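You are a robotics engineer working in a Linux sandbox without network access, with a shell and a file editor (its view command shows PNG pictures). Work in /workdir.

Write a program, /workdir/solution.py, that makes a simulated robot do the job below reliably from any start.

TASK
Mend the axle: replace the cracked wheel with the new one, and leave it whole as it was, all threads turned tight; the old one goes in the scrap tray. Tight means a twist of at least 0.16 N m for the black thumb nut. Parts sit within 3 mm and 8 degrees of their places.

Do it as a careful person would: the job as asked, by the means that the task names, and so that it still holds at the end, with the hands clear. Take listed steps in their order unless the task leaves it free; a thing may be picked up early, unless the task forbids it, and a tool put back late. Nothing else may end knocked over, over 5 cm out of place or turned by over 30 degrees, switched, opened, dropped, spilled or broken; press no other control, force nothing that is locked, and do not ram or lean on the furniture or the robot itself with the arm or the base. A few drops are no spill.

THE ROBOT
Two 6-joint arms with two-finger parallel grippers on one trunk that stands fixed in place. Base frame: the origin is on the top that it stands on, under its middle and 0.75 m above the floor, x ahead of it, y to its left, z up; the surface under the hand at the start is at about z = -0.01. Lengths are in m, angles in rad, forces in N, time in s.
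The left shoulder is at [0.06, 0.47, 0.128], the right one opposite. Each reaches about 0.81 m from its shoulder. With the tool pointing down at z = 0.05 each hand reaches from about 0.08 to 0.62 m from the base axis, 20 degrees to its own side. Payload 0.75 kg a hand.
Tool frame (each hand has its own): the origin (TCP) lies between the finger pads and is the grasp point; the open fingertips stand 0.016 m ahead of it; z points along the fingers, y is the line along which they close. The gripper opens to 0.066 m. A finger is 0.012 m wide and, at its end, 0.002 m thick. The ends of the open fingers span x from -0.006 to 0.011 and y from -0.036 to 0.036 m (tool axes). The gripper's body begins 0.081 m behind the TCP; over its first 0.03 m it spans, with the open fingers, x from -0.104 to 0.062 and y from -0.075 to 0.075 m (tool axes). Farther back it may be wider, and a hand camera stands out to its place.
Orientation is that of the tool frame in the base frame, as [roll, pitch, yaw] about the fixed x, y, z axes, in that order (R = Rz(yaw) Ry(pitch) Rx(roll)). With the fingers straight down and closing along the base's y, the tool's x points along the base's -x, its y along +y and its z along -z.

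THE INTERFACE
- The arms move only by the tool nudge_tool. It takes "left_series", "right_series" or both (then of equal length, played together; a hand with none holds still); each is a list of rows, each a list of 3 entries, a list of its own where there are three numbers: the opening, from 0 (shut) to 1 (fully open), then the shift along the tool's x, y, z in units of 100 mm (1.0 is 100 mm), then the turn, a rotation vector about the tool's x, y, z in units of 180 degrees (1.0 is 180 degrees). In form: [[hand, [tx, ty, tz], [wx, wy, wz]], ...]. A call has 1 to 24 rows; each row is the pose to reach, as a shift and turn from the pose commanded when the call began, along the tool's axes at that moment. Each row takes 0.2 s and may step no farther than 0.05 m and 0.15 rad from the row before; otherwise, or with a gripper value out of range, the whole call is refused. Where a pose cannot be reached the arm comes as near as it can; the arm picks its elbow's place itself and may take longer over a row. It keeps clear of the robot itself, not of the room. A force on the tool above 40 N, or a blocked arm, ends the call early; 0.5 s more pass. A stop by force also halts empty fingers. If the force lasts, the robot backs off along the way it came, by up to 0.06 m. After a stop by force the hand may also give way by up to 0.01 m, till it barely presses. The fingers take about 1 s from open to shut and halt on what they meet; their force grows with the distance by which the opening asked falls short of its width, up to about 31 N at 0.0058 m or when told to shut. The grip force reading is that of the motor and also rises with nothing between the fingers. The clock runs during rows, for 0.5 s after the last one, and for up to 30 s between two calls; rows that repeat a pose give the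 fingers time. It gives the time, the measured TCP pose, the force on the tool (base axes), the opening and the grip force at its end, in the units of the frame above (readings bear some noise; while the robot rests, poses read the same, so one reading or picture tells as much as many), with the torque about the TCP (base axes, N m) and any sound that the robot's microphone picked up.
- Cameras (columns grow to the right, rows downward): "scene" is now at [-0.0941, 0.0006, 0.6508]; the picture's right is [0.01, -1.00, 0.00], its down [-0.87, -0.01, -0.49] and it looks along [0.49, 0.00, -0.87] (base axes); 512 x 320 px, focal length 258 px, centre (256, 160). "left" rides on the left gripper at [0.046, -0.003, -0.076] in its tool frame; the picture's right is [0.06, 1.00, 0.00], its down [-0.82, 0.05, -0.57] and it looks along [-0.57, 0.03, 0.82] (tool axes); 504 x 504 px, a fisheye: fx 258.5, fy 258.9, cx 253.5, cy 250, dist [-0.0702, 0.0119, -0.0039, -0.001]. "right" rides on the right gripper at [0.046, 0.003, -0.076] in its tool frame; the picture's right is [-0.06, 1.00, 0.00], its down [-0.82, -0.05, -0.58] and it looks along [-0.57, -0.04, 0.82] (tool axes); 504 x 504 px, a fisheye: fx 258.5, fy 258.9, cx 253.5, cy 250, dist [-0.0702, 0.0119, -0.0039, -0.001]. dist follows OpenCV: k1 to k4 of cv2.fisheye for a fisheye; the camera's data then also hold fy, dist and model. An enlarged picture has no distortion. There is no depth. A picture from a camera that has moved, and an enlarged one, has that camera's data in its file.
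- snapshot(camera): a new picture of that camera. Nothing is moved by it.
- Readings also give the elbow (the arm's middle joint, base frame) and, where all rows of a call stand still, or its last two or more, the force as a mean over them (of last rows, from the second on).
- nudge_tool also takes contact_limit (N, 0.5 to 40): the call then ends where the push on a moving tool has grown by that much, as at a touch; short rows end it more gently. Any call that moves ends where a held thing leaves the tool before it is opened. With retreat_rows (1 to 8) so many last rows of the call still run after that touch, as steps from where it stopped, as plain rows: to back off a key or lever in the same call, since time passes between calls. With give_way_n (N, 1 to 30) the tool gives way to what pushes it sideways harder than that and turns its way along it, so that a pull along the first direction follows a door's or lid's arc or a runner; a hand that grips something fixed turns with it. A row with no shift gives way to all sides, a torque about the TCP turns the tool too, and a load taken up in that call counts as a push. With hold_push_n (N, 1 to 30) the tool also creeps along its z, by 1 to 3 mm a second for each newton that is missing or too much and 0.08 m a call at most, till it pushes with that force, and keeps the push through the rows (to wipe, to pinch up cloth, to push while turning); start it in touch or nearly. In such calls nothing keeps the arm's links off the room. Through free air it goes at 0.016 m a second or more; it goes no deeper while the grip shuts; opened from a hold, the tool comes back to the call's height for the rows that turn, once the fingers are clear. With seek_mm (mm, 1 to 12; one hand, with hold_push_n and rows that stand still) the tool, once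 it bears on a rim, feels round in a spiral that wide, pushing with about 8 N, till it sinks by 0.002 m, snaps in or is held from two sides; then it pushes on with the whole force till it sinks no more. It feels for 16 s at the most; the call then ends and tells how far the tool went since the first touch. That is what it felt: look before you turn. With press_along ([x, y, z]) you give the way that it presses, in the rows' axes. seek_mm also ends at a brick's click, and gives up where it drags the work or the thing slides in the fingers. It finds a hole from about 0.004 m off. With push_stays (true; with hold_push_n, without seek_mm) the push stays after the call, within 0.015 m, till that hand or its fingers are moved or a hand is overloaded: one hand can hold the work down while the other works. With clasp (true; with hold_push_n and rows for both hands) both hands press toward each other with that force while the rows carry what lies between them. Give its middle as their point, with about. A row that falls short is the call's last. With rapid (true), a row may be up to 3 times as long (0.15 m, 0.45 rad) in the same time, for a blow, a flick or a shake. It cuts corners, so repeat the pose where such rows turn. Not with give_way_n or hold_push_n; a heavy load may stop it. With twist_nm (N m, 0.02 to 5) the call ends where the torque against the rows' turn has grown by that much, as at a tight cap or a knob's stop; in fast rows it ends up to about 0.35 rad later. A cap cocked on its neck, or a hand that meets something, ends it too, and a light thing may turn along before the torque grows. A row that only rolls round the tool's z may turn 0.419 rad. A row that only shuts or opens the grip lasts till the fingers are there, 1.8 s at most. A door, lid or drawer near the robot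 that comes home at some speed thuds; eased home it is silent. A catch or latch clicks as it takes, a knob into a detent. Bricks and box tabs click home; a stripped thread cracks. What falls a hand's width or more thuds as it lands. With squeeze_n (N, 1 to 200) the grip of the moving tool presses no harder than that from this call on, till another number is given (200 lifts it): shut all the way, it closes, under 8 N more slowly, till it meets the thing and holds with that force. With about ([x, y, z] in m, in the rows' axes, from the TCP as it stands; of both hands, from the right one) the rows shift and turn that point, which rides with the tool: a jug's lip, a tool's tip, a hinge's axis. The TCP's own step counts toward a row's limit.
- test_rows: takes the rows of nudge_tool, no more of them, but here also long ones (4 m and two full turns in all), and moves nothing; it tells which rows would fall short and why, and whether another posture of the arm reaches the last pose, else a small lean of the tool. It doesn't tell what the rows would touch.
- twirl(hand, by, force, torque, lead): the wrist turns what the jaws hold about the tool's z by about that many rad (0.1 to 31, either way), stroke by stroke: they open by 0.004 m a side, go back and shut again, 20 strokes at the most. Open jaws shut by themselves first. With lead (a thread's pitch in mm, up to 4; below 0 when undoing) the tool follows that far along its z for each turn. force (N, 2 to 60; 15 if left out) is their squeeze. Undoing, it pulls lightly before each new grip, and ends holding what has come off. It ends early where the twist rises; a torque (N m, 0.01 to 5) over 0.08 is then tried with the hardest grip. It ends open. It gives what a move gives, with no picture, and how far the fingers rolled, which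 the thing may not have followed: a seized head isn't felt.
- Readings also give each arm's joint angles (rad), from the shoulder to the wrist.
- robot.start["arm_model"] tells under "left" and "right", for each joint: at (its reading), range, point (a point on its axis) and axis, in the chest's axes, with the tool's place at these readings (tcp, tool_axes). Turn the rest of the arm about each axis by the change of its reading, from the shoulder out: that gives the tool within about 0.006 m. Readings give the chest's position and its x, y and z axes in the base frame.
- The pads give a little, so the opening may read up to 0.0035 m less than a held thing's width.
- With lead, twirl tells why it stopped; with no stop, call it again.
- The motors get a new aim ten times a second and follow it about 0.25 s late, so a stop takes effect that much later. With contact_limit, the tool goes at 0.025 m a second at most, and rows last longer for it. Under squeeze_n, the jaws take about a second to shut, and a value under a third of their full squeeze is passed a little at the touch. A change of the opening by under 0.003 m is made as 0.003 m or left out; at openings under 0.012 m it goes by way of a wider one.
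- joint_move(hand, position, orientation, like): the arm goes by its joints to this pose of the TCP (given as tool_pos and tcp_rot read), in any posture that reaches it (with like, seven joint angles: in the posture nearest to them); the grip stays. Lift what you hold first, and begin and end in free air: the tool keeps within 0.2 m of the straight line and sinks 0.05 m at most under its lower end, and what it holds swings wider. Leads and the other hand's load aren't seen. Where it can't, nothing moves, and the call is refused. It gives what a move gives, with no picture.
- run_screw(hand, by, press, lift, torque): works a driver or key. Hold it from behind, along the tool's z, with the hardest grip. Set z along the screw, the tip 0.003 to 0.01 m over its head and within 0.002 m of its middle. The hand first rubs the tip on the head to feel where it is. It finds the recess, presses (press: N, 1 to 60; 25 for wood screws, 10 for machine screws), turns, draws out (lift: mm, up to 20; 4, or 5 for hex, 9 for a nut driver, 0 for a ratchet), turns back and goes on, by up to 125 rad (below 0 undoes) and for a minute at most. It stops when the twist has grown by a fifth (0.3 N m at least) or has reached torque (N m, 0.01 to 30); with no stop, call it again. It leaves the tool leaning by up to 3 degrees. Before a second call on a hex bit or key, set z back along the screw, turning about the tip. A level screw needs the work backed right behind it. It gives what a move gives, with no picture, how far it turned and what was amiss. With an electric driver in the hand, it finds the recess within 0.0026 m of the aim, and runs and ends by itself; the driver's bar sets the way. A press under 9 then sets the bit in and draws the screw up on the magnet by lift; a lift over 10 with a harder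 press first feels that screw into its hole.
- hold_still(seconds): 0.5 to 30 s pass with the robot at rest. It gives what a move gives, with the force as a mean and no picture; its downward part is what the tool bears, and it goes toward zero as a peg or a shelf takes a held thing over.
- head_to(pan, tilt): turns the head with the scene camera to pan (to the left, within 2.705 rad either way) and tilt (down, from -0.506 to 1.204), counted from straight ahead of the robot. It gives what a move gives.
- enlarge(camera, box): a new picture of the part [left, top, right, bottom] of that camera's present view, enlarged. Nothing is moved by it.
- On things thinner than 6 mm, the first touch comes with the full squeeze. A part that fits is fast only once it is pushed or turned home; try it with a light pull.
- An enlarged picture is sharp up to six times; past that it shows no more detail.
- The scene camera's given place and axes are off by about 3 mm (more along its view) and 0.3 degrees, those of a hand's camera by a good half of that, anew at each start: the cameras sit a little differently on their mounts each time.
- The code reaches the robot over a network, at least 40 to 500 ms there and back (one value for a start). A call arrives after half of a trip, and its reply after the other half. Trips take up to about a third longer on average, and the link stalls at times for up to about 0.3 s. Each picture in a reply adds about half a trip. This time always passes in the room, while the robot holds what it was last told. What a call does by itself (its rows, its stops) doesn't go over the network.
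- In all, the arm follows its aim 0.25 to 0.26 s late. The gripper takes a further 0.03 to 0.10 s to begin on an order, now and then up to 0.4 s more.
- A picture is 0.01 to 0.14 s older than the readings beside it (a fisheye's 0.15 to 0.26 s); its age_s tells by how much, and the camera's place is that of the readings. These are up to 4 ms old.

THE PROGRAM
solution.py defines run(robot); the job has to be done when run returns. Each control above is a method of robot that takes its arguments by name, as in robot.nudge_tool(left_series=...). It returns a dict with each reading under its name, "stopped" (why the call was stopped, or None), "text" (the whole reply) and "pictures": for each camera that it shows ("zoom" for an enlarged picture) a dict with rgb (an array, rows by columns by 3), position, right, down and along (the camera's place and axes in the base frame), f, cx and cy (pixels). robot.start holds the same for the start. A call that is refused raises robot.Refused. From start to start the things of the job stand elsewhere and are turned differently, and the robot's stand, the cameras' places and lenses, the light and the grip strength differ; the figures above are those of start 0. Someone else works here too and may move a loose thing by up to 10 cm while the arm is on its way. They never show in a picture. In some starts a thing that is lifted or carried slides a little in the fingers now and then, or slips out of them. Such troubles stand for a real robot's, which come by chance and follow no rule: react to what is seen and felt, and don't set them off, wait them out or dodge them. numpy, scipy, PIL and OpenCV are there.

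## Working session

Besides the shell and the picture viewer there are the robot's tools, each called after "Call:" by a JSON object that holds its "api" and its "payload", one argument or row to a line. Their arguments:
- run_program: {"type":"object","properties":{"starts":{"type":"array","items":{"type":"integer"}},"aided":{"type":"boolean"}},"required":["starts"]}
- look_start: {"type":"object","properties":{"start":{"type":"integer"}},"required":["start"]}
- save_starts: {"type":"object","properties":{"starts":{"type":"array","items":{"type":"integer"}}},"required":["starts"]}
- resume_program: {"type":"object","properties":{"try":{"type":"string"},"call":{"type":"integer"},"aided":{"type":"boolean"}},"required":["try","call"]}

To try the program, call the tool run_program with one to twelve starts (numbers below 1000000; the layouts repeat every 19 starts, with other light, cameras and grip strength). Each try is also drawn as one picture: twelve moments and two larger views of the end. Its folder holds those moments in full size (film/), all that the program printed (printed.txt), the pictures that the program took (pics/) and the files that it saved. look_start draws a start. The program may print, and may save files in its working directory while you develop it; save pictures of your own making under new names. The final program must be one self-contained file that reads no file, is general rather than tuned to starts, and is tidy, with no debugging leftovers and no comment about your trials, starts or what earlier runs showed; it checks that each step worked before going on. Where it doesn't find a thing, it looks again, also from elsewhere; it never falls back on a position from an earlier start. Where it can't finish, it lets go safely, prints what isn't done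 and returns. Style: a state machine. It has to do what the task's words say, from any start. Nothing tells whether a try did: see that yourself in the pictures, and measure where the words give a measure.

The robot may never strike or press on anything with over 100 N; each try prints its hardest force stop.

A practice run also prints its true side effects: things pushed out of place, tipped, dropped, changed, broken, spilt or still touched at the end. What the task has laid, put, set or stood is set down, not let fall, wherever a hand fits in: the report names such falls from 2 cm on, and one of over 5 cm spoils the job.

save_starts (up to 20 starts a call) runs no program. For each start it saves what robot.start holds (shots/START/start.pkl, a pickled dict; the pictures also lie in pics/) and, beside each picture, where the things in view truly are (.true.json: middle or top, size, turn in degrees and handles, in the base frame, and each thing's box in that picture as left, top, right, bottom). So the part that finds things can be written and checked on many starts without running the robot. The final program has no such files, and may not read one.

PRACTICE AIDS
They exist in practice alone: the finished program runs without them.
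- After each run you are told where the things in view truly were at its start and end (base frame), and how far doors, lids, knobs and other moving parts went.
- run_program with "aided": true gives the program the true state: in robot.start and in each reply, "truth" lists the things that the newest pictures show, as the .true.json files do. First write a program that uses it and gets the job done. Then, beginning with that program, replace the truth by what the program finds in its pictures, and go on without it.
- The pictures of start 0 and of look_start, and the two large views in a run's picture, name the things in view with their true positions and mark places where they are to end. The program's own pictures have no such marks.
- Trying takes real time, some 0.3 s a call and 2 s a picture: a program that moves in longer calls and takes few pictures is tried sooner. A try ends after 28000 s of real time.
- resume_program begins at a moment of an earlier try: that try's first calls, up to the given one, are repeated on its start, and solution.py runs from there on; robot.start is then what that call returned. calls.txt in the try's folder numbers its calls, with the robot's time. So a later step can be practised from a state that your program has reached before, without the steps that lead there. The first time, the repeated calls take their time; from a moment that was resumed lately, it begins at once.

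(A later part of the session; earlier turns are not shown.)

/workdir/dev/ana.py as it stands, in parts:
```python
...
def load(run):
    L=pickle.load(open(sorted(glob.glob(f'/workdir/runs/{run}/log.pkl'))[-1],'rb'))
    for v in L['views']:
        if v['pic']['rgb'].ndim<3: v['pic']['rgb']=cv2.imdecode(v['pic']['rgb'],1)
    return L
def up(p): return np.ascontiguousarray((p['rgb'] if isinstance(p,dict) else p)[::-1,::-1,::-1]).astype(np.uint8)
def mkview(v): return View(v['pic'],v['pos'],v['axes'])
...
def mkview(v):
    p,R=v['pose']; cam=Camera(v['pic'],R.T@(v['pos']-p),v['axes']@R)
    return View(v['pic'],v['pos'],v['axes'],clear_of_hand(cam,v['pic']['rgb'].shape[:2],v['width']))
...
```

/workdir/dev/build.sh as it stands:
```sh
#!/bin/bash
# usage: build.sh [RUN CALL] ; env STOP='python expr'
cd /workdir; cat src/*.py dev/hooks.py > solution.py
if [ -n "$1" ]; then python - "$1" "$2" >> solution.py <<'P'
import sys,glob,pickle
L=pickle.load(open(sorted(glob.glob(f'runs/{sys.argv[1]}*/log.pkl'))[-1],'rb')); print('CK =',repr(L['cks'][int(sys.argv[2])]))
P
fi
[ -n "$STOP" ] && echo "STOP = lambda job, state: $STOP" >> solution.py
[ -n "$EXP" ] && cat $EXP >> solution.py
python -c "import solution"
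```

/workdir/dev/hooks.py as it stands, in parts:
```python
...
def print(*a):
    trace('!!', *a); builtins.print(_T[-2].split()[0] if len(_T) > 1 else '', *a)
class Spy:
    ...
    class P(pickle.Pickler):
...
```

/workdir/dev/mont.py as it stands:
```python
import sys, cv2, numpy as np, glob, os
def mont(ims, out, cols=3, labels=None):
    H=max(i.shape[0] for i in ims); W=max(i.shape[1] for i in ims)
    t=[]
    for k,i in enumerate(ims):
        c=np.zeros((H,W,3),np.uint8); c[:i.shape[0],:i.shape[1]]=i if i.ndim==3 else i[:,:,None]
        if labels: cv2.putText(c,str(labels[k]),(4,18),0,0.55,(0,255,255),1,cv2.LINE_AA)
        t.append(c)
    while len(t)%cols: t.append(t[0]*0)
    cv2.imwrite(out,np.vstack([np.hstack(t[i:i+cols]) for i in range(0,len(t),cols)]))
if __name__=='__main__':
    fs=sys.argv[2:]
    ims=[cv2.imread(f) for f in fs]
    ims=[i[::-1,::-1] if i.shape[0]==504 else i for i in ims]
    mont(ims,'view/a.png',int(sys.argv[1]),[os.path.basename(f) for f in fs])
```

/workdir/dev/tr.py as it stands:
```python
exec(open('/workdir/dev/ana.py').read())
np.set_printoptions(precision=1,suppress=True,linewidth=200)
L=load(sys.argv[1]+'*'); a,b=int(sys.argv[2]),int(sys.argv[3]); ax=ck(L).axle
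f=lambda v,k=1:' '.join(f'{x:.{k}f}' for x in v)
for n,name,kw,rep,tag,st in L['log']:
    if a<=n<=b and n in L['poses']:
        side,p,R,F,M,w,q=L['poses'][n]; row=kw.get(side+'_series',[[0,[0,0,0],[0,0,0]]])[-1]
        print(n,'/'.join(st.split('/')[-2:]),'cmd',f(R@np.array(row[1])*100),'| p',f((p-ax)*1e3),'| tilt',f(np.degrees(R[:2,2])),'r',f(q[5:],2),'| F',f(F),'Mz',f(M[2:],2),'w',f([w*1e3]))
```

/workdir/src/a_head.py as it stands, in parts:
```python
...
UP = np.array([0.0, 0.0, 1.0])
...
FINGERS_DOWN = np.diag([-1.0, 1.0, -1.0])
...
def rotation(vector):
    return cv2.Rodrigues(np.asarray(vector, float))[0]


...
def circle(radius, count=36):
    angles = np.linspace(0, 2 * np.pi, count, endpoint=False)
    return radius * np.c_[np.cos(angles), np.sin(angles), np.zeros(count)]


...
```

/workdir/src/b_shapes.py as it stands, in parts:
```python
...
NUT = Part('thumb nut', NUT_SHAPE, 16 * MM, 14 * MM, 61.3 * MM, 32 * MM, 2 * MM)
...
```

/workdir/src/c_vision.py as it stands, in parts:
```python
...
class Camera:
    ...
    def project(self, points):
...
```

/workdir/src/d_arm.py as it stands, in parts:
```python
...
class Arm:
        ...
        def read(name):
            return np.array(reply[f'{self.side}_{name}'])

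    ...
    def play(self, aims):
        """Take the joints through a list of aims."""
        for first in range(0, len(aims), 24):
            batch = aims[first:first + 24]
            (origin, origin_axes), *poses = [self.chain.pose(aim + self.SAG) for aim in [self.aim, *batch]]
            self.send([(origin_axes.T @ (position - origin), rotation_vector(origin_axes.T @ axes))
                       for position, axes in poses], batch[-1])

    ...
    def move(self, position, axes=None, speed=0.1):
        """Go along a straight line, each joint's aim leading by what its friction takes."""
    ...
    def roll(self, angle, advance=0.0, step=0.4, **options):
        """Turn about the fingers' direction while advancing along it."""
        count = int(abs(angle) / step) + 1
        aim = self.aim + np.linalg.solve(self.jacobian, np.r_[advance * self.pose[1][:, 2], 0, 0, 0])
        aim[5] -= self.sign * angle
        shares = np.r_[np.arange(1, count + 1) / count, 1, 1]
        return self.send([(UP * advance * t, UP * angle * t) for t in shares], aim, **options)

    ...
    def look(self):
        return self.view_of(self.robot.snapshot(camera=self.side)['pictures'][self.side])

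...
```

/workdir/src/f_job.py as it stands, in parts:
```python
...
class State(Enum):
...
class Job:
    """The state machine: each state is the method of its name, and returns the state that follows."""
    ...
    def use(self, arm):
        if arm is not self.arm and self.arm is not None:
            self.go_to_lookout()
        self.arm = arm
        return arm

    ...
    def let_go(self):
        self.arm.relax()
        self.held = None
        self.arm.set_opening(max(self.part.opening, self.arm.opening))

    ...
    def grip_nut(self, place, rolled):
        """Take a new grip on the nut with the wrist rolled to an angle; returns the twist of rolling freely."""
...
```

View /workdir/view/a.png

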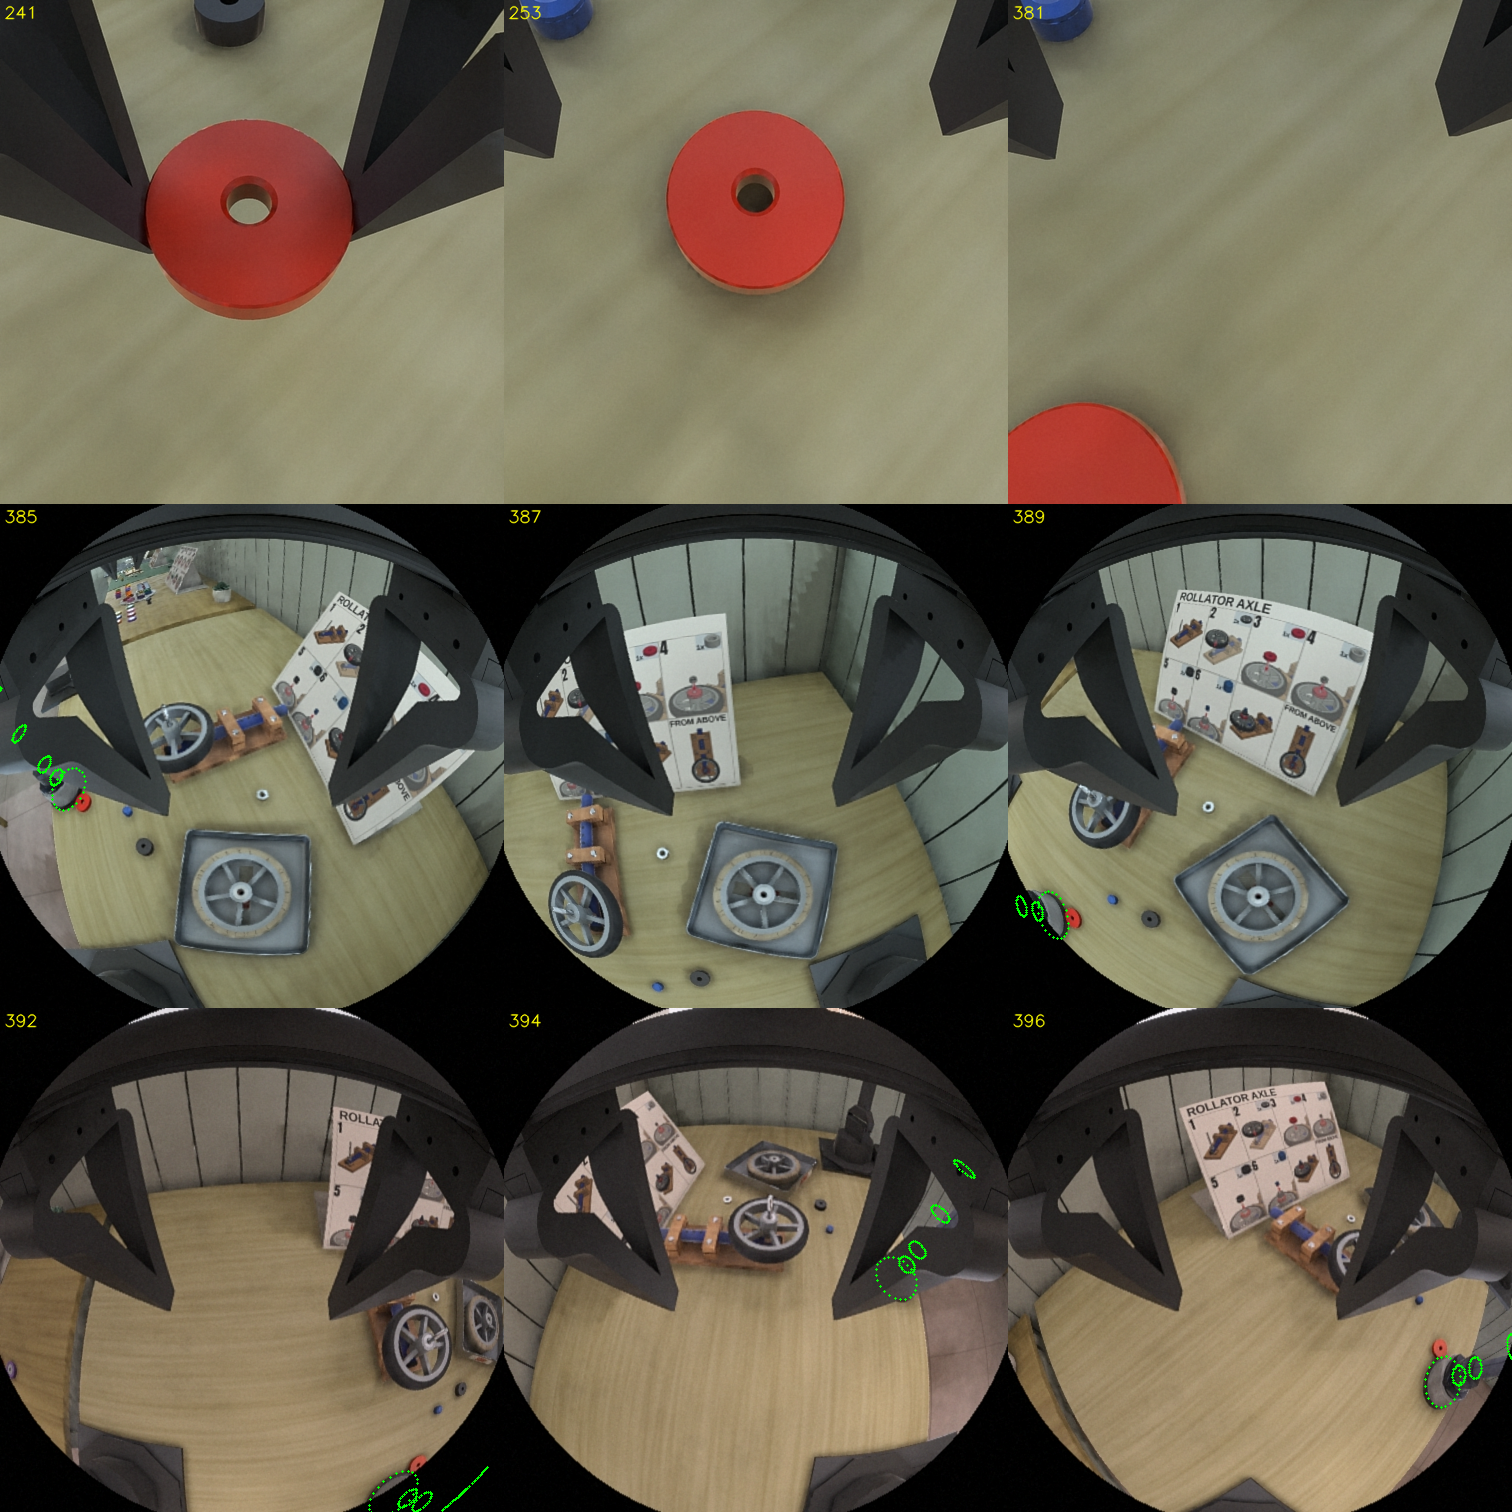

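```bash
cd /workdir && python dev/tr.py 028_start17 612 630 | cut -c1-170; cat > /tmp/exp.py <<'E'
def _exp(job):
    arm = job.use(job.arms[0])
    for p, lean in (((0.0, 0.19, 0.14), 0.9), ((0.1, 0.17, 0.14), 0.9), ((0.0, 0.2, 0.25), 1.0)):
        p = np.array(p); ax = rotation(UP * np.arctan2(-p[1], -p[0])) @ rotation([0, -lean, 0]) @ FINGERS_DOWN
        arm.move(p, ax); arm.look()
    job.effort = 99
    return State.DONE
Job.search = _exp
E
EXP=/tmp/exp.py dev/build.sh 028_start16 376
```

```text
612 screw_down/roll cmd 0.0 -0.0 -0.4 | p -0.0 0.3 81.1 | tilt 0.4 -0.6 r -2.69 | F 0.0 1.5 5.0 Mz 0.11 w 30.2
613 let_go/relax cmd 2.1 -2.0 9.8 | p 0.1 0.3 81.1 | tilt 0.4 -0.6 r -2.69 | F -2.5 4.7 0.1 Mz 0.00 w 30.2
614 let_go/set_opening cmd 0.0 0.0 0.0 | p 0.7 0.4 80.8 | tilt 0.5 -0.5 r -2.69 | F -0.9 3.1 -0.4 Mz -0.04 w 48.3
615 grip_nut/roll cmd 0.0 0.0 0.0 | p 0.5 -1.1 81.2 | tilt 0.5 -0.9 r 2.70 | F 1.9 -2.4 1.6 Mz -0.05 w 48.3
616 settle/correct cmd -0.7 1.4 -0.0 | p 0.2 0.1 81.1 | tilt 0.3 -0.7 r 2.70 | F -0.3 1.0 -0.2 Mz -0.04 w 48.3
617 grip/set_opening cmd 0.0 0.0 0.0 | p -0.7 1.2 81.2 | tilt 0.2 -0.3 r 2.70 | F -0.1 1.0 0.1 Mz 0.00 w 30.8
618 screw_down/relax cmd -1.4 1.9 -9.5 | p -0.7 1.1 81.2 | tilt 0.2 -0.3 r 2.70 | F 0.5 -0.9 8.4 Mz 0.00 w 30.8
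619 screw_down/roll cmd 0.0 -0.0 -0.4 | p -0.6 1.0 80.8 | tilt 0.1 -0.4 r 0.91 | F -0.1 0.1 4.8 Mz 0.14 w 30.8
620 screw_down/roll cmd 0.0 -0.0 -0.4 | p -0.9 1.1 80.5 | tilt 0.1 -0.4 r -0.89 | F -0.9 0.8 4.1 Mz 0.10 w 30.8
621 screw_down/roll cmd 0.0 -0.0 -0.4 | p -0.9 1.3 80.1 | tilt 0.2 -0.3 r -2.55 | F 1.0 -1.9 2.9 Mz -0.37 w 30.8
622 tighten/roll cmd 0.0 0.0 0.0 | p -0.9 1.3 80.1 | tilt 0.2 -0.4 r -2.55 | F 0.8 -1.9 2.0 Mz 0.13 w 30.8
623 tighten/roll cmd 0.0 0.0 0.0 | p -0.9 1.3 80.1 | tilt 0.1 -0.3 r -2.59 | F -0.2 -3.2 1.6 Mz 0.29 w 30.8
624 tighten/roll cmd 0.0 0.0 0.0 | p -0.9 1.3 80.0 | tilt 0.1 -0.4 r -2.64 | F 0.9 -2.7 1.9 Mz 0.14 w 30.8
625 tighten/roll cmd 0.0 0.0 0.0 | p -0.8 1.3 80.0 | tilt 0.1 -0.4 r -2.68 | F 0.7 -2.0 3.4 Mz 0.31 w 30.8
626 tighten/roll cmd 0.0 0.0 0.0 | p -0.6 1.1 79.7 | tilt 0.1 -0.4 r -2.72 | F -0.4 0.9 0.1 Mz 0.24 w 30.8
627 tighten/roll cmd 0.0 0.0 0.0 | p -0.6 1.1 79.7 | tilt 0.1 -0.3 r -2.75 | F 0.3 -0.9 0.6 Mz 0.12 w 30.8
628 let_go/relax cmd 0.3 -0.2 -0.4 | p -0.6 1.1 79.7 | tilt 0.0 -0.3 r -2.75 | F -1.0 2.0 -0.4 Mz -0.17 w 30.8
629 let_go/set_opening cmd 0.0 0.0 0.0 | p -0.9 1.0 79.7 | tilt 0.0 -0.4 r -2.74 | F -1.1 1.5 -0.5 Mz -0.04 w 47.8
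630 inspect/set_opening cmd 0.0 0.0 0.0 | p -0.2 1.1 79.7 | tilt 0.1 -0.4 r -2.74 | F -0.6 0.7 -0.1 Mz -0.06 w 65.6
```

Call:
{"api": "resume_program", "payload": {
  "try": "028_start16",
  "call": 376,
  "aided": true
}}

```text
start 16: the program ran to its end; ended at 570 s after 6 calls; force stops 0; side effects: none; picture: runs/029_start16/film.png
truly, at the start (base frame, m): new wheel middle [0.304, 0.234, 0.012], turned -6.0 degrees; red dust shield middle [0.297, -0.033, 0.097], turned -87.0 degrees; black thumb nut middle [0.297, -0.033, 0.119], turned -87.0 degrees; blue axle cap middle [0.297, -0.033, 0.139], turned -87.0 degrees; cracked wheel middle [0.297, -0.033, 0.072], turned -87.0 degrees; scrap tray top [0.315, -0.326, -0.005], turned -116.0 degrees; scrap tray middle [0.315, -0.326, 0.007], turned -116.0 degrees; wheel leaflet middle [0.633, -0.13, 0.123], turned -95.0 degrees
truly, at the end (base frame, m): new wheel middle [0.298, -0.033, 0.072], turned -28.0 degrees; red dust shield middle [0.082, -0.122, -0.005], turned 176.0 degrees; steel spacer middle [0.412, -0.173, -0.004], turned 120.0 degrees; black thumb nut middle [0.182, -0.192, -0.002], turned 124.0 degrees; blue axle cap middle [0.162, -0.113, -0.002], turned 67.0 degrees; cracked wheel middle [0.312, -0.322, 0.016], turned -118.0 degrees; scrap tray top [0.315, -0.326, -0.005], turned -116.0 degrees; scrap tray middle [0.315, -0.326, 0.007], turned -116.0 degrees; wheel leaflet middle [0.633, -0.13, 0.123], turned -95.0 degrees
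[376] END 382 569.4 steps left 4
```

```bash
cd /workdir && cat > /tmp/b.py <<'E'
exec(open('dev/ana.py').read())
import os
for f in sorted(glob.glob('runs/02[5-8]*/log.pkl')):
    L=pickle.load(open(f,'rb'))
    ns=[e[0] for e in L['log'] if 'tighten' in e[5]]
    if not ns: continue
    n0=ns[0]-1; P=L['poses']; sg=1 if P[n0][0]=='left' else -1
    stopped=[e[3]['stopped'] for e in L['log'] if e[0]==n0][0]
    t0=[t for t in L['start']['truth'] if t['name']=='black thumb nut'][0]
    t1=[v['truth'].get('black thumb nut') for v in L['views'] if v['truth'].get('black thumb nut')][-1]
    k=[x for x in t0 if 'deg' in x or 'turn' in x][0]
    print(f[5:-8],'stop' if stopped else '----',round((t1[k]-t0[k])%360),'M',' '.join(f'{P[n][4][2]:.2f}' for n in [n0]+ns),'| lag',' '.join(f'{10*(0.04*(n-n0)+sg*(P[n][6][5]-P[n0][6][5])):.2f}' for n in ns), 'grip',[e[3][P[n0][0]+'_finger_force'] for e in L['log'] if e[0]==n0])
E
python /tmp/b.py; cat > /tmp/a.py <<'E'
exec(open('dev/ana.py').read())
L=load('029_start16')
V=L['views']
ims=[]
for v in V:
    w=mkview(v); im=cv2.resize(np.asarray(v['pic']['rgb']).astype(np.uint8),None,fx=1.3,fy=1.3)
    for r,z in((0.055,0),(0.02,0.05),(0.02,0.1),(0.02,0.2),(0.02,0.3)):
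        for u in w.project(circle(r,24)+z*UP):
            if abs(u).max()<3000: cv2.circle(im,tuple(int(x*1.3) for x in u),1,(0,255,0),-1)
    ims.append(up(im))
mont(ims[:9],'view/a.png',cols=3,labels=[str(v['n']) for v in V])
E
python /tmp/a.py
```

```text
Traceback (most recent call last):
  File "/tmp/b.py", line 11, in <module>
    k=[x for x in t0 if 'deg' in x or 'turn' in x][0]
      ~~~~~~~~~~~~~~~~~~~~~~~~~~~~~~~~~~~~~~~~~~~~^^^
IndexError: list index out of range
```

View /workdir/view/a.png

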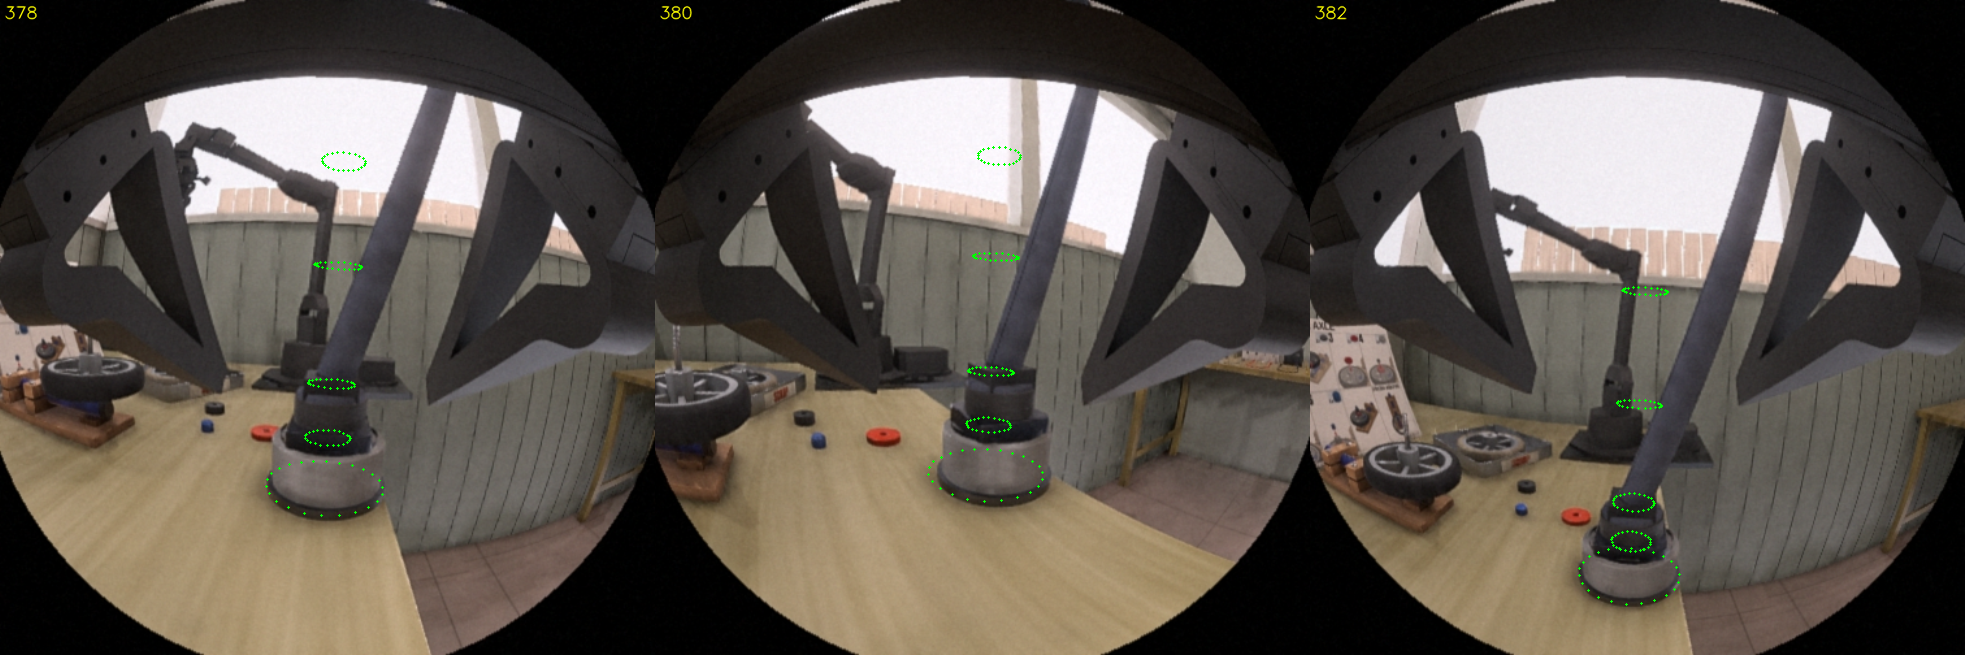

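```bash
cd /workdir && python - <<'E'
import pickle
L=pickle.load(open('runs/028_start17/log.pkl','rb'))
print([t for t in L['start']['truth'] if t['name']=='black thumb nut'][0])
print([e[3]['text'] for e in L['log'] if e[0]==625][0])
E
sed -i "s/k=\[x for x in t0 if 'deg' in x or 'turn' in x\]\[0\]/k=[x for x in t0 if 'yaw' in x][0]/" /tmp/b.py; python /tmp/b.py
```

```text
{'name': 'black thumb nut', 'centre': [0.236, 0.04, 0.12], 'size': [0.032, 0.032, 0.014], 'yaw': -90.0, 'tilt': 0, 'foot_top_z': [0.113, 0.127]}
clock: 1035.8
left_tool_pos: [0.2355, 0.0383, 0.1297]
left_tcp_rot: [-3.136, -0.009, -0.724]
left_ft_force: [0.7, -2.0, 3.4]
left_mean force: [0.7, -2.96, 2.37]
left_moment: [-0.1, 0.22, 0.31]
left_gripper_width: 0.0308
left_finger_force: 32.5
left_joint angles: [1.189, 0.393, 0.0, 1.356, -0.009, 1.386, -2.676]
left_elbow: [0.1229, 0.313, 0.382]
right_tool_pos: [0.2715, -0.2401, 0.3376]
right_tcp_rot: [-3.086, -0.022, -2.286]
right_ft_force: [1.2, 1.8, 2.7]
right_mean force: [1.15, 2.15, 2.21]
right_moment: [-0.06, 0.06, -0.06]
right_gripper_width: 0.0659
right_finger_force: 0.1
right_joint angles: [0.864, -0.079, 0.0, 1.29, -0.061, 1.953, -0.016]
right_elbow: [0.083, -0.443, 0.432]
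left joints allow a turn about the tool's z of: [0.349, -5.76]
chest position: [-0.0001, 0.0001, 0.128]
chest axes: [[1.0, 0.0, 0.0], [0.0, 1.0, 0.0], [0.0, 0.0, 1.0]]
head pan, tilt: [0.213, 1.103]
025_start0 ---- 24 M 0.21 0.26 0.30 0.24 0.33 0.36 | lag 0.04 0.06 0.06 0.10 0.08 grip [30.9]
026_start1 stop 160 M -0.35 0.38 0.33 | lag 0.28 0.35 grip [31.1]
026_start3 stop 152 M -0.26 0.38 0.37 | lag 0.33 0.35 grip [33.0]
026_start4 ---- 142 M 0.27 0.34 0.36 0.39 | lag 0.05 0.03 0.04 grip [33.1]
027_start10 stop 147 M -0.40 0.36 0.33 0.38 | lag 0.32 0.30 0.28 grip [32.2]
027_start11 stop 146 M -0.33 0.36 0.38 | lag 0.21 0.21 grip [32.5]
027_start2 stop 153 M -0.33 0.41 0.40 | lag 0.37 0.35 grip [33.1]
027_start5 stop 320 M -0.35 0.30 0.33 0.39 | lag 0.25 0.24 0.35 grip [33.1]
027_start6 ---- 154 M 0.27 0.32 0.34 | lag 0.03 0.09 grip [32.9]
027_start7 stop 153 M -0.30 0.34 0.37 | lag 0.30 0.28 grip [32.7]
027_start8 stop 158 M -0.36 0.32 0.38 | lag 0.25 0.24 grip [33.2]
028_start12 stop 146 M -0.36 0.35 0.28 0.35 0.54 | lag 0.29 0.28 0.33 0.35 grip [32.7]
028_start13 stop 153 M -0.36 0.27 0.43 | lag 0.36 0.39 grip [33.3]
028_start14 stop 136 M -0.25 0.21 0.35 0.37 | lag 0.12 0.26 0.22 grip [33.7]
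028_start15 stop 138 M -0.23 0.38 0.34 | lag 0.29 0.28 grip [33.2]
028_start17 stop 141 M -0.37 0.13 0.29 0.14 0.31 0.24 0.12 | lag 0.33 0.37 0.28 0.32 0.32 0.33 grip [33.1]
028_start18 stop 158 M -0.38 0.28 0.32 0.39 | lag 0.25 0.33 0.39 grip [32.6]
028_start9 stop 156 M -0.20 0.36 0.36 | lag 0.30 0.30 grip [33.0]
```

```bash
cd /workdir && cat > /tmp/exp.py <<'E'
def _row(job, tag):
    arm = job.arm; M = arm.moment[2]; r = arm.rolled
    job.robot.snapshot(camera=arm.side)
    t = job.robot.now.get('black thumb nut', {})
    Ms = []
    for _ in range(2):
        arm.play([arm.aim]); Ms.append(arm.moment[2])
    print(f'{tag} r {np.degrees(r):.1f} yaw {t.get("yaw")} M {M:.2f} {Ms[0]:.2f} {Ms[1]:.2f} r {np.degrees(arm.rolled):.1f} lag {-arm.sign*10*(arm.aim-arm.angles-arm.slack)[5]:.2f}', arm.heard)
def _tighten(job, friction):
    arm = job.arm
    _row(job, 'stop')
    job.grip_nut(job.axle + NUT.seat * UP, 0.0); _row(job, 'regrip')
    for _ in range(12):
        arm.roll(0.03); _row(job, '+')
    job.grip_nut(job.axle + NUT.seat * UP, 0.0); _row(job, 'regrip')
    for _ in range(14):
        arm.roll(-0.03); _row(job, '-')
    raise SystemError
Job.tighten = _tighten
E
EXP=/tmp/exp.py dev/build.sh 028_start17 556
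```

```text
(no output)
```

Call:
{"api": "resume_program", "payload": {
  "try": "028_start17",
  "call": 556,
  "aided": true
}}

```text
start 17: the program ran to its end; ended at 1133 s after 186 calls; force stops 0; side effects: rw nut is still touched; picture: runs/030_start17/film.png
truly, at the start (base frame, m): new wheel middle [0.093, 0.284, 0.013], turned -79.0 degrees; red dust shield middle [0.236, 0.04, 0.098], turned -90.0 degrees; black thumb nut middle [0.236, 0.04, 0.12], turned -90.0 degrees; blue axle cap middle [0.236, 0.04, 0.141], turned -90.0 degrees; cracked wheel middle [0.236, 0.04, 0.073], turned -90.0 degrees; scrap tray top [0.345, -0.234, -0.004], turned -84.0 degrees; scrap tray middle [0.345, -0.234, 0.008], turned -84.0 degrees; wheel leaflet middle [0.616, 0.073, 0.125], turned -89.0 degrees
truly, at the end (base frame, m): new wheel middle [0.236, 0.04, 0.073], turned 67.0 degrees; red dust shield middle [0.236, 0.04, 0.098], turned -88.0 degrees; steel spacer middle [0.236, 0.039, 0.108], turned -91.0 degrees; black thumb nut middle [0.236, 0.04, 0.12], turned 63.0 degrees; blue axle cap middle [0.118, 0.141, -0.001], turned 114.0 degrees; cracked wheel middle [0.341, -0.234, 0.017], turned -121.0 degrees; scrap tray top [0.345, -0.234, -0.004], turned -84.0 degrees; scrap tray middle [0.345, -0.234, 0.008], turned -84.0 degrees; wheel leaflet middle [0.616, 0.073, 0.125], turned -89.0 degrees
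<619 stop r 145.7 yaw 61.0 M -0.32 -0.19 0.05 r 144.8 lag 0.14 
!! regrip r -0.2 yaw 61.0 M 0.00 -0.07 0.13 r -0.1 lag 0.13 
!! + r 1.0 yaw 60.0 M 0.20 0.18 0.11 r 1.1 lag 0.22 
!! + r 2.2 yaw 59.0 M 0.29 0.38 0.29 r 2.2 lag 0.33 
!! + r 3.9 yaw 59.0 M 0.32 0.26 0.27 r 4.0 lag 0.31 
!! + r 5.8 yaw 59.0 M 0.20 0.10 0.03 r 6.1 lag 0.25 
!! + r 7.4 yaw 59.0 M 0.33 0.27 0.23 r 7.6 lag 0.28 
!! + r 9.4 yaw 58.0 M 0.33 0.31 0.27 r 9.6 lag 0.23 
!! + r 10.7 yaw 57.0 M 0.33 0.30 0.25 r 10.9 lag 0.32 
!! + r 12.4 yaw 55.0 M 0.40 0.33 0.34 r 12.5 lag 0.33 
!! + r 14.1 yaw 54.0 M 0.39 0.33 0.33 r 14.2 lag 0.34 
!! + r 15.8 yaw 52.0 M 0.36 0.28 0.29 r 16.0 lag 0.33 
!! + r 17.6 yaw 51.0 M 0.38 0.34 0.38 r 17.6 lag 0.35 
!! + r 19.2 yaw 50.0 M 0.50 0.43 0.43 r 19.3 lag 0.35 
!! regrip r -0.6 yaw 50.0 M -0.02 0.00 0.01 r -0.6 lag 0.12 
!! - r -1.3 yaw 50.0 M -0.33 -0.29 -0.32 r -1.3 lag -0.07 
!! - r -3.1 yaw 51.0 M -0.36 -0.25 -0.27 r -3.3 lag -0.02 
!! - r -5.4 yaw 51.0 M -0.31 -0.25 -0.24 r -5.6 lag 0.09 
!! - r -6.9 yaw 51.0 M -0.19 -0.17 -0.14 r -7.0 lag 0.03 
!! - r -8.4 yaw 51.0 M -0.27 -0.21 -0.11 r -8.7 lag 0.02 
!! - r -10.0 yaw 51.0 M -0.29 -0.24 -0.20 r -10.3 lag -0.00 
!! - r -12.0 yaw 52.0 M -0.30 -0.23 -0.31 r -12.1 lag 0.02 
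!! - r -13.9 yaw 53.0 M -0.35 -0.32 -0.32 r -13.9 lag 0.04 
!! - r -15.1 yaw 54.0 M -0.35 -0.28 -0.25 r -15.2 lag -0.04 
!! - r -17.1 yaw 56.0 M -0.37 -0.38 -0.34 r -17.1 lag -0.02 
!! - r -18.6 yaw 58.0 M -0.33 -0.36 -0.34 r -18.7 lag -0.03 
!! - r -20.5 yaw 59.0 M -0.30 -0.32 -0.32 r -20.5 lag -0.02 
!! - r -22.5 yaw 61.0 M -0.30 -0.32 -0.28 r -22.5 lag 0.03 
!! - r -23.8 yaw 63.0 M -0.30 -0.32 -0.29 r -24.1 lag 0.01 
Traceback (most recent call last):
  File "solution.py", line 1547, in run
    state = job.advance(state)
  File "solution.py", line 987, in advance
    state = getattr(self, state.name.lower())()
  File "solution.py", line 1408, in screw_down
    if self.tighten(np.median(frictions)) > TIGHT:
       ~~~~~~~~~~~~^^^^^^^^^^^^^^^^^^^^^^
  File "solution.py", line 1571, in _tighten
    raise SystemError
SystemError
```

```bash
cd /workdir && cat > /tmp/exp.py <<'E'
def _sweep(job, step, n):
    arm = job.arm; out = []
    for _ in range(n):
        arm.roll(step); M = arm.moment[2]
        job.robot.snapshot(camera=arm.side); t = job.robot.now
        out.append(f"{np.degrees(arm.rolled):.0f}:{t.get('black thumb nut', {}).get('yaw')}:{M:.2f}")
    print(' '.join(out), arm.heard, arm.force, arm.width)
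def _tighten(job, friction):
    job.grip_nut(job.axle + NUT.seat * UP, 0.0); _sweep(job, 0.06, 6)
    job.grip_nut(job.axle + NUT.seat * UP, 0.0); _sweep(job, -0.06, 22); _sweep(job, 0.06, 32);  _sweep(job, -0.06, 24)
    job.let_go(); raise SystemError
Job.tighten = _tighten
E
EXP=/tmp/exp.py dev/build.sh 028_start17 556
```

```text
(no output)
```

Call:
{"api": "resume_program", "payload": {
  "try": "028_start17",
  "call": 556,
  "aided": true
}}

```text
start 17: the program ran to its end; ended at 1172 s after 240 calls; force stops 0; side effects: none; picture: runs/031_start17/film.png
truly, at the start (base frame, m): new wheel middle [0.093, 0.284, 0.013], turned -79.0 degrees; red dust shield middle [0.236, 0.04, 0.098], turned -90.0 degrees; black thumb nut middle [0.236, 0.04, 0.12], turned -90.0 degrees; blue axle cap middle [0.236, 0.04, 0.141], turned -90.0 degrees; cracked wheel middle [0.236, 0.04, 0.073], turned -90.0 degrees; scrap tray top [0.345, -0.234, -0.004], turned -84.0 degrees; scrap tray middle [0.345, -0.234, 0.008], turned -84.0 degrees; wheel leaflet middle [0.616, 0.073, 0.125], turned -89.0 degrees
truly, at the end (base frame, m): new wheel middle [0.236, 0.04, 0.073], turned 67.0 degrees; red dust shield middle [0.236, 0.04, 0.098], turned -88.0 degrees; steel spacer middle [0.236, 0.039, 0.108], turned -91.0 degrees; black thumb nut middle [0.236, 0.04, 0.121], turned 119.0 degrees; blue axle cap middle [0.118, 0.141, -0.001], turned 114.0 degrees; cracked wheel middle [0.341, -0.234, 0.017], turned -121.0 degrees; scrap tray top [0.345, -0.234, -0.004], turned -84.0 degrees; scrap tray middle [0.345, -0.234, 0.008], turned -84.0 degrees; wheel leaflet middle [0.616, 0.073, 0.125], turned -89.0 degrees
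<618 3:58.0:0.10 6:58.0:0.15 10:58.0:0.13 13:56.0:0.20 16:53.0:0.29 19:50.0:0.43  [-0.2 -2.2  2.3] 0.03
!! -3:52.0:-0.36 -6:53.0:-0.30 -10:53.0:-0.21 -13:54.0:-0.32 -17:56.0:-0.32 -20:59.0:-0.35 -24:63.0:-0.29 -27:66.0:-0.25 -31:70.0:-0.22 -34:73.0:-0.19 -38:77.0:-0.12 -41:80.0:-0.11 -45:84.0:-0.12 -48:87.0:-0.16 -52:91.0:-0.12 -55:94.0:-0.10 -59:98.0:-0.13 -62:101.0:-0.08 -66:105.0:-0.14 -69:108.0:-0.10 -72:111.0:-0.10 -76:115.0:-0.09  [1.3 1.4 3. ] 0.03
!! -73:112.0:0.08 -70:109.0:0.07 -66:105.0:0.10 -63:102.0:0.07 -59:98.0:0.07 -56:95.0:0.11 -52:92.0:0.11 -49:88.0:0.12 -46:85.0:0.09 -42:81.0:0.08 -39:78.0:0.12 -36:75.0:0.13 -32:71.0:0.16 -29:68.0:0.24 -26:65.0:0.28 -23:62.0:0.33 -19:58.0:0.38 -16:55.0:0.37 -12:51.0:0.40 -9:50.0:0.59 -6:50.0:0.73 -2:50.0:0.65 1:50.0:0.58 5:50.0:0.38 9:50.0:0.46 12:50.0:0.50 16:50.0:0.31 19:50.0:0.32 22:50.0:0.50 25:50.0:0.60 29:50.0:0.63 32:50.0:0.62  [-1.   1.   4.6] 0.0305
!! 31:50.0:-0.29 28:50.0:-0.35 24:50.0:-0.29 21:51.0:-0.37 18:54.0:-0.39 14:57.0:-0.34 11:60.0:-0.32 7:63.0:-0.31 4:67.0:-0.23 0:70.0:-0.22 -3:73.0:-0.20 -7:77.0:-0.13 -11:81.0:-0.07 -14:84.0:-0.12 -18:88.0:-0.11 -21:91.0:-0.09 -24:94.0:-0.09 -28:98.0:-0.11 -31:101.0:-0.06 -35:105.0:-0.08 -38:108.0:-0.12 -41:111.0:-0.11 -45:115.0:-0.12 -48:118.0:-0.07  [-0.8 -0.8  4.5] 0.03
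Traceback (most recent call last):
  File "solution.py", line 1547, in run
    state = job.advance(state)
  File "solution.py", line 987, in advance
    state = getattr(self, state.name.lower())()
  File "solution.py", line 1408, in screw_down
    if self.tighten(np.median(frictions)) > TIGHT:
       ~~~~~~~~~~~~^^^^^^^^^^^^^^^^^^^^^^
  File "solution.py", line 1564, in _tighten
    job.let_go(); raise SystemError
                  ^^^^^^^^^^^^^^^^^
SystemError
```

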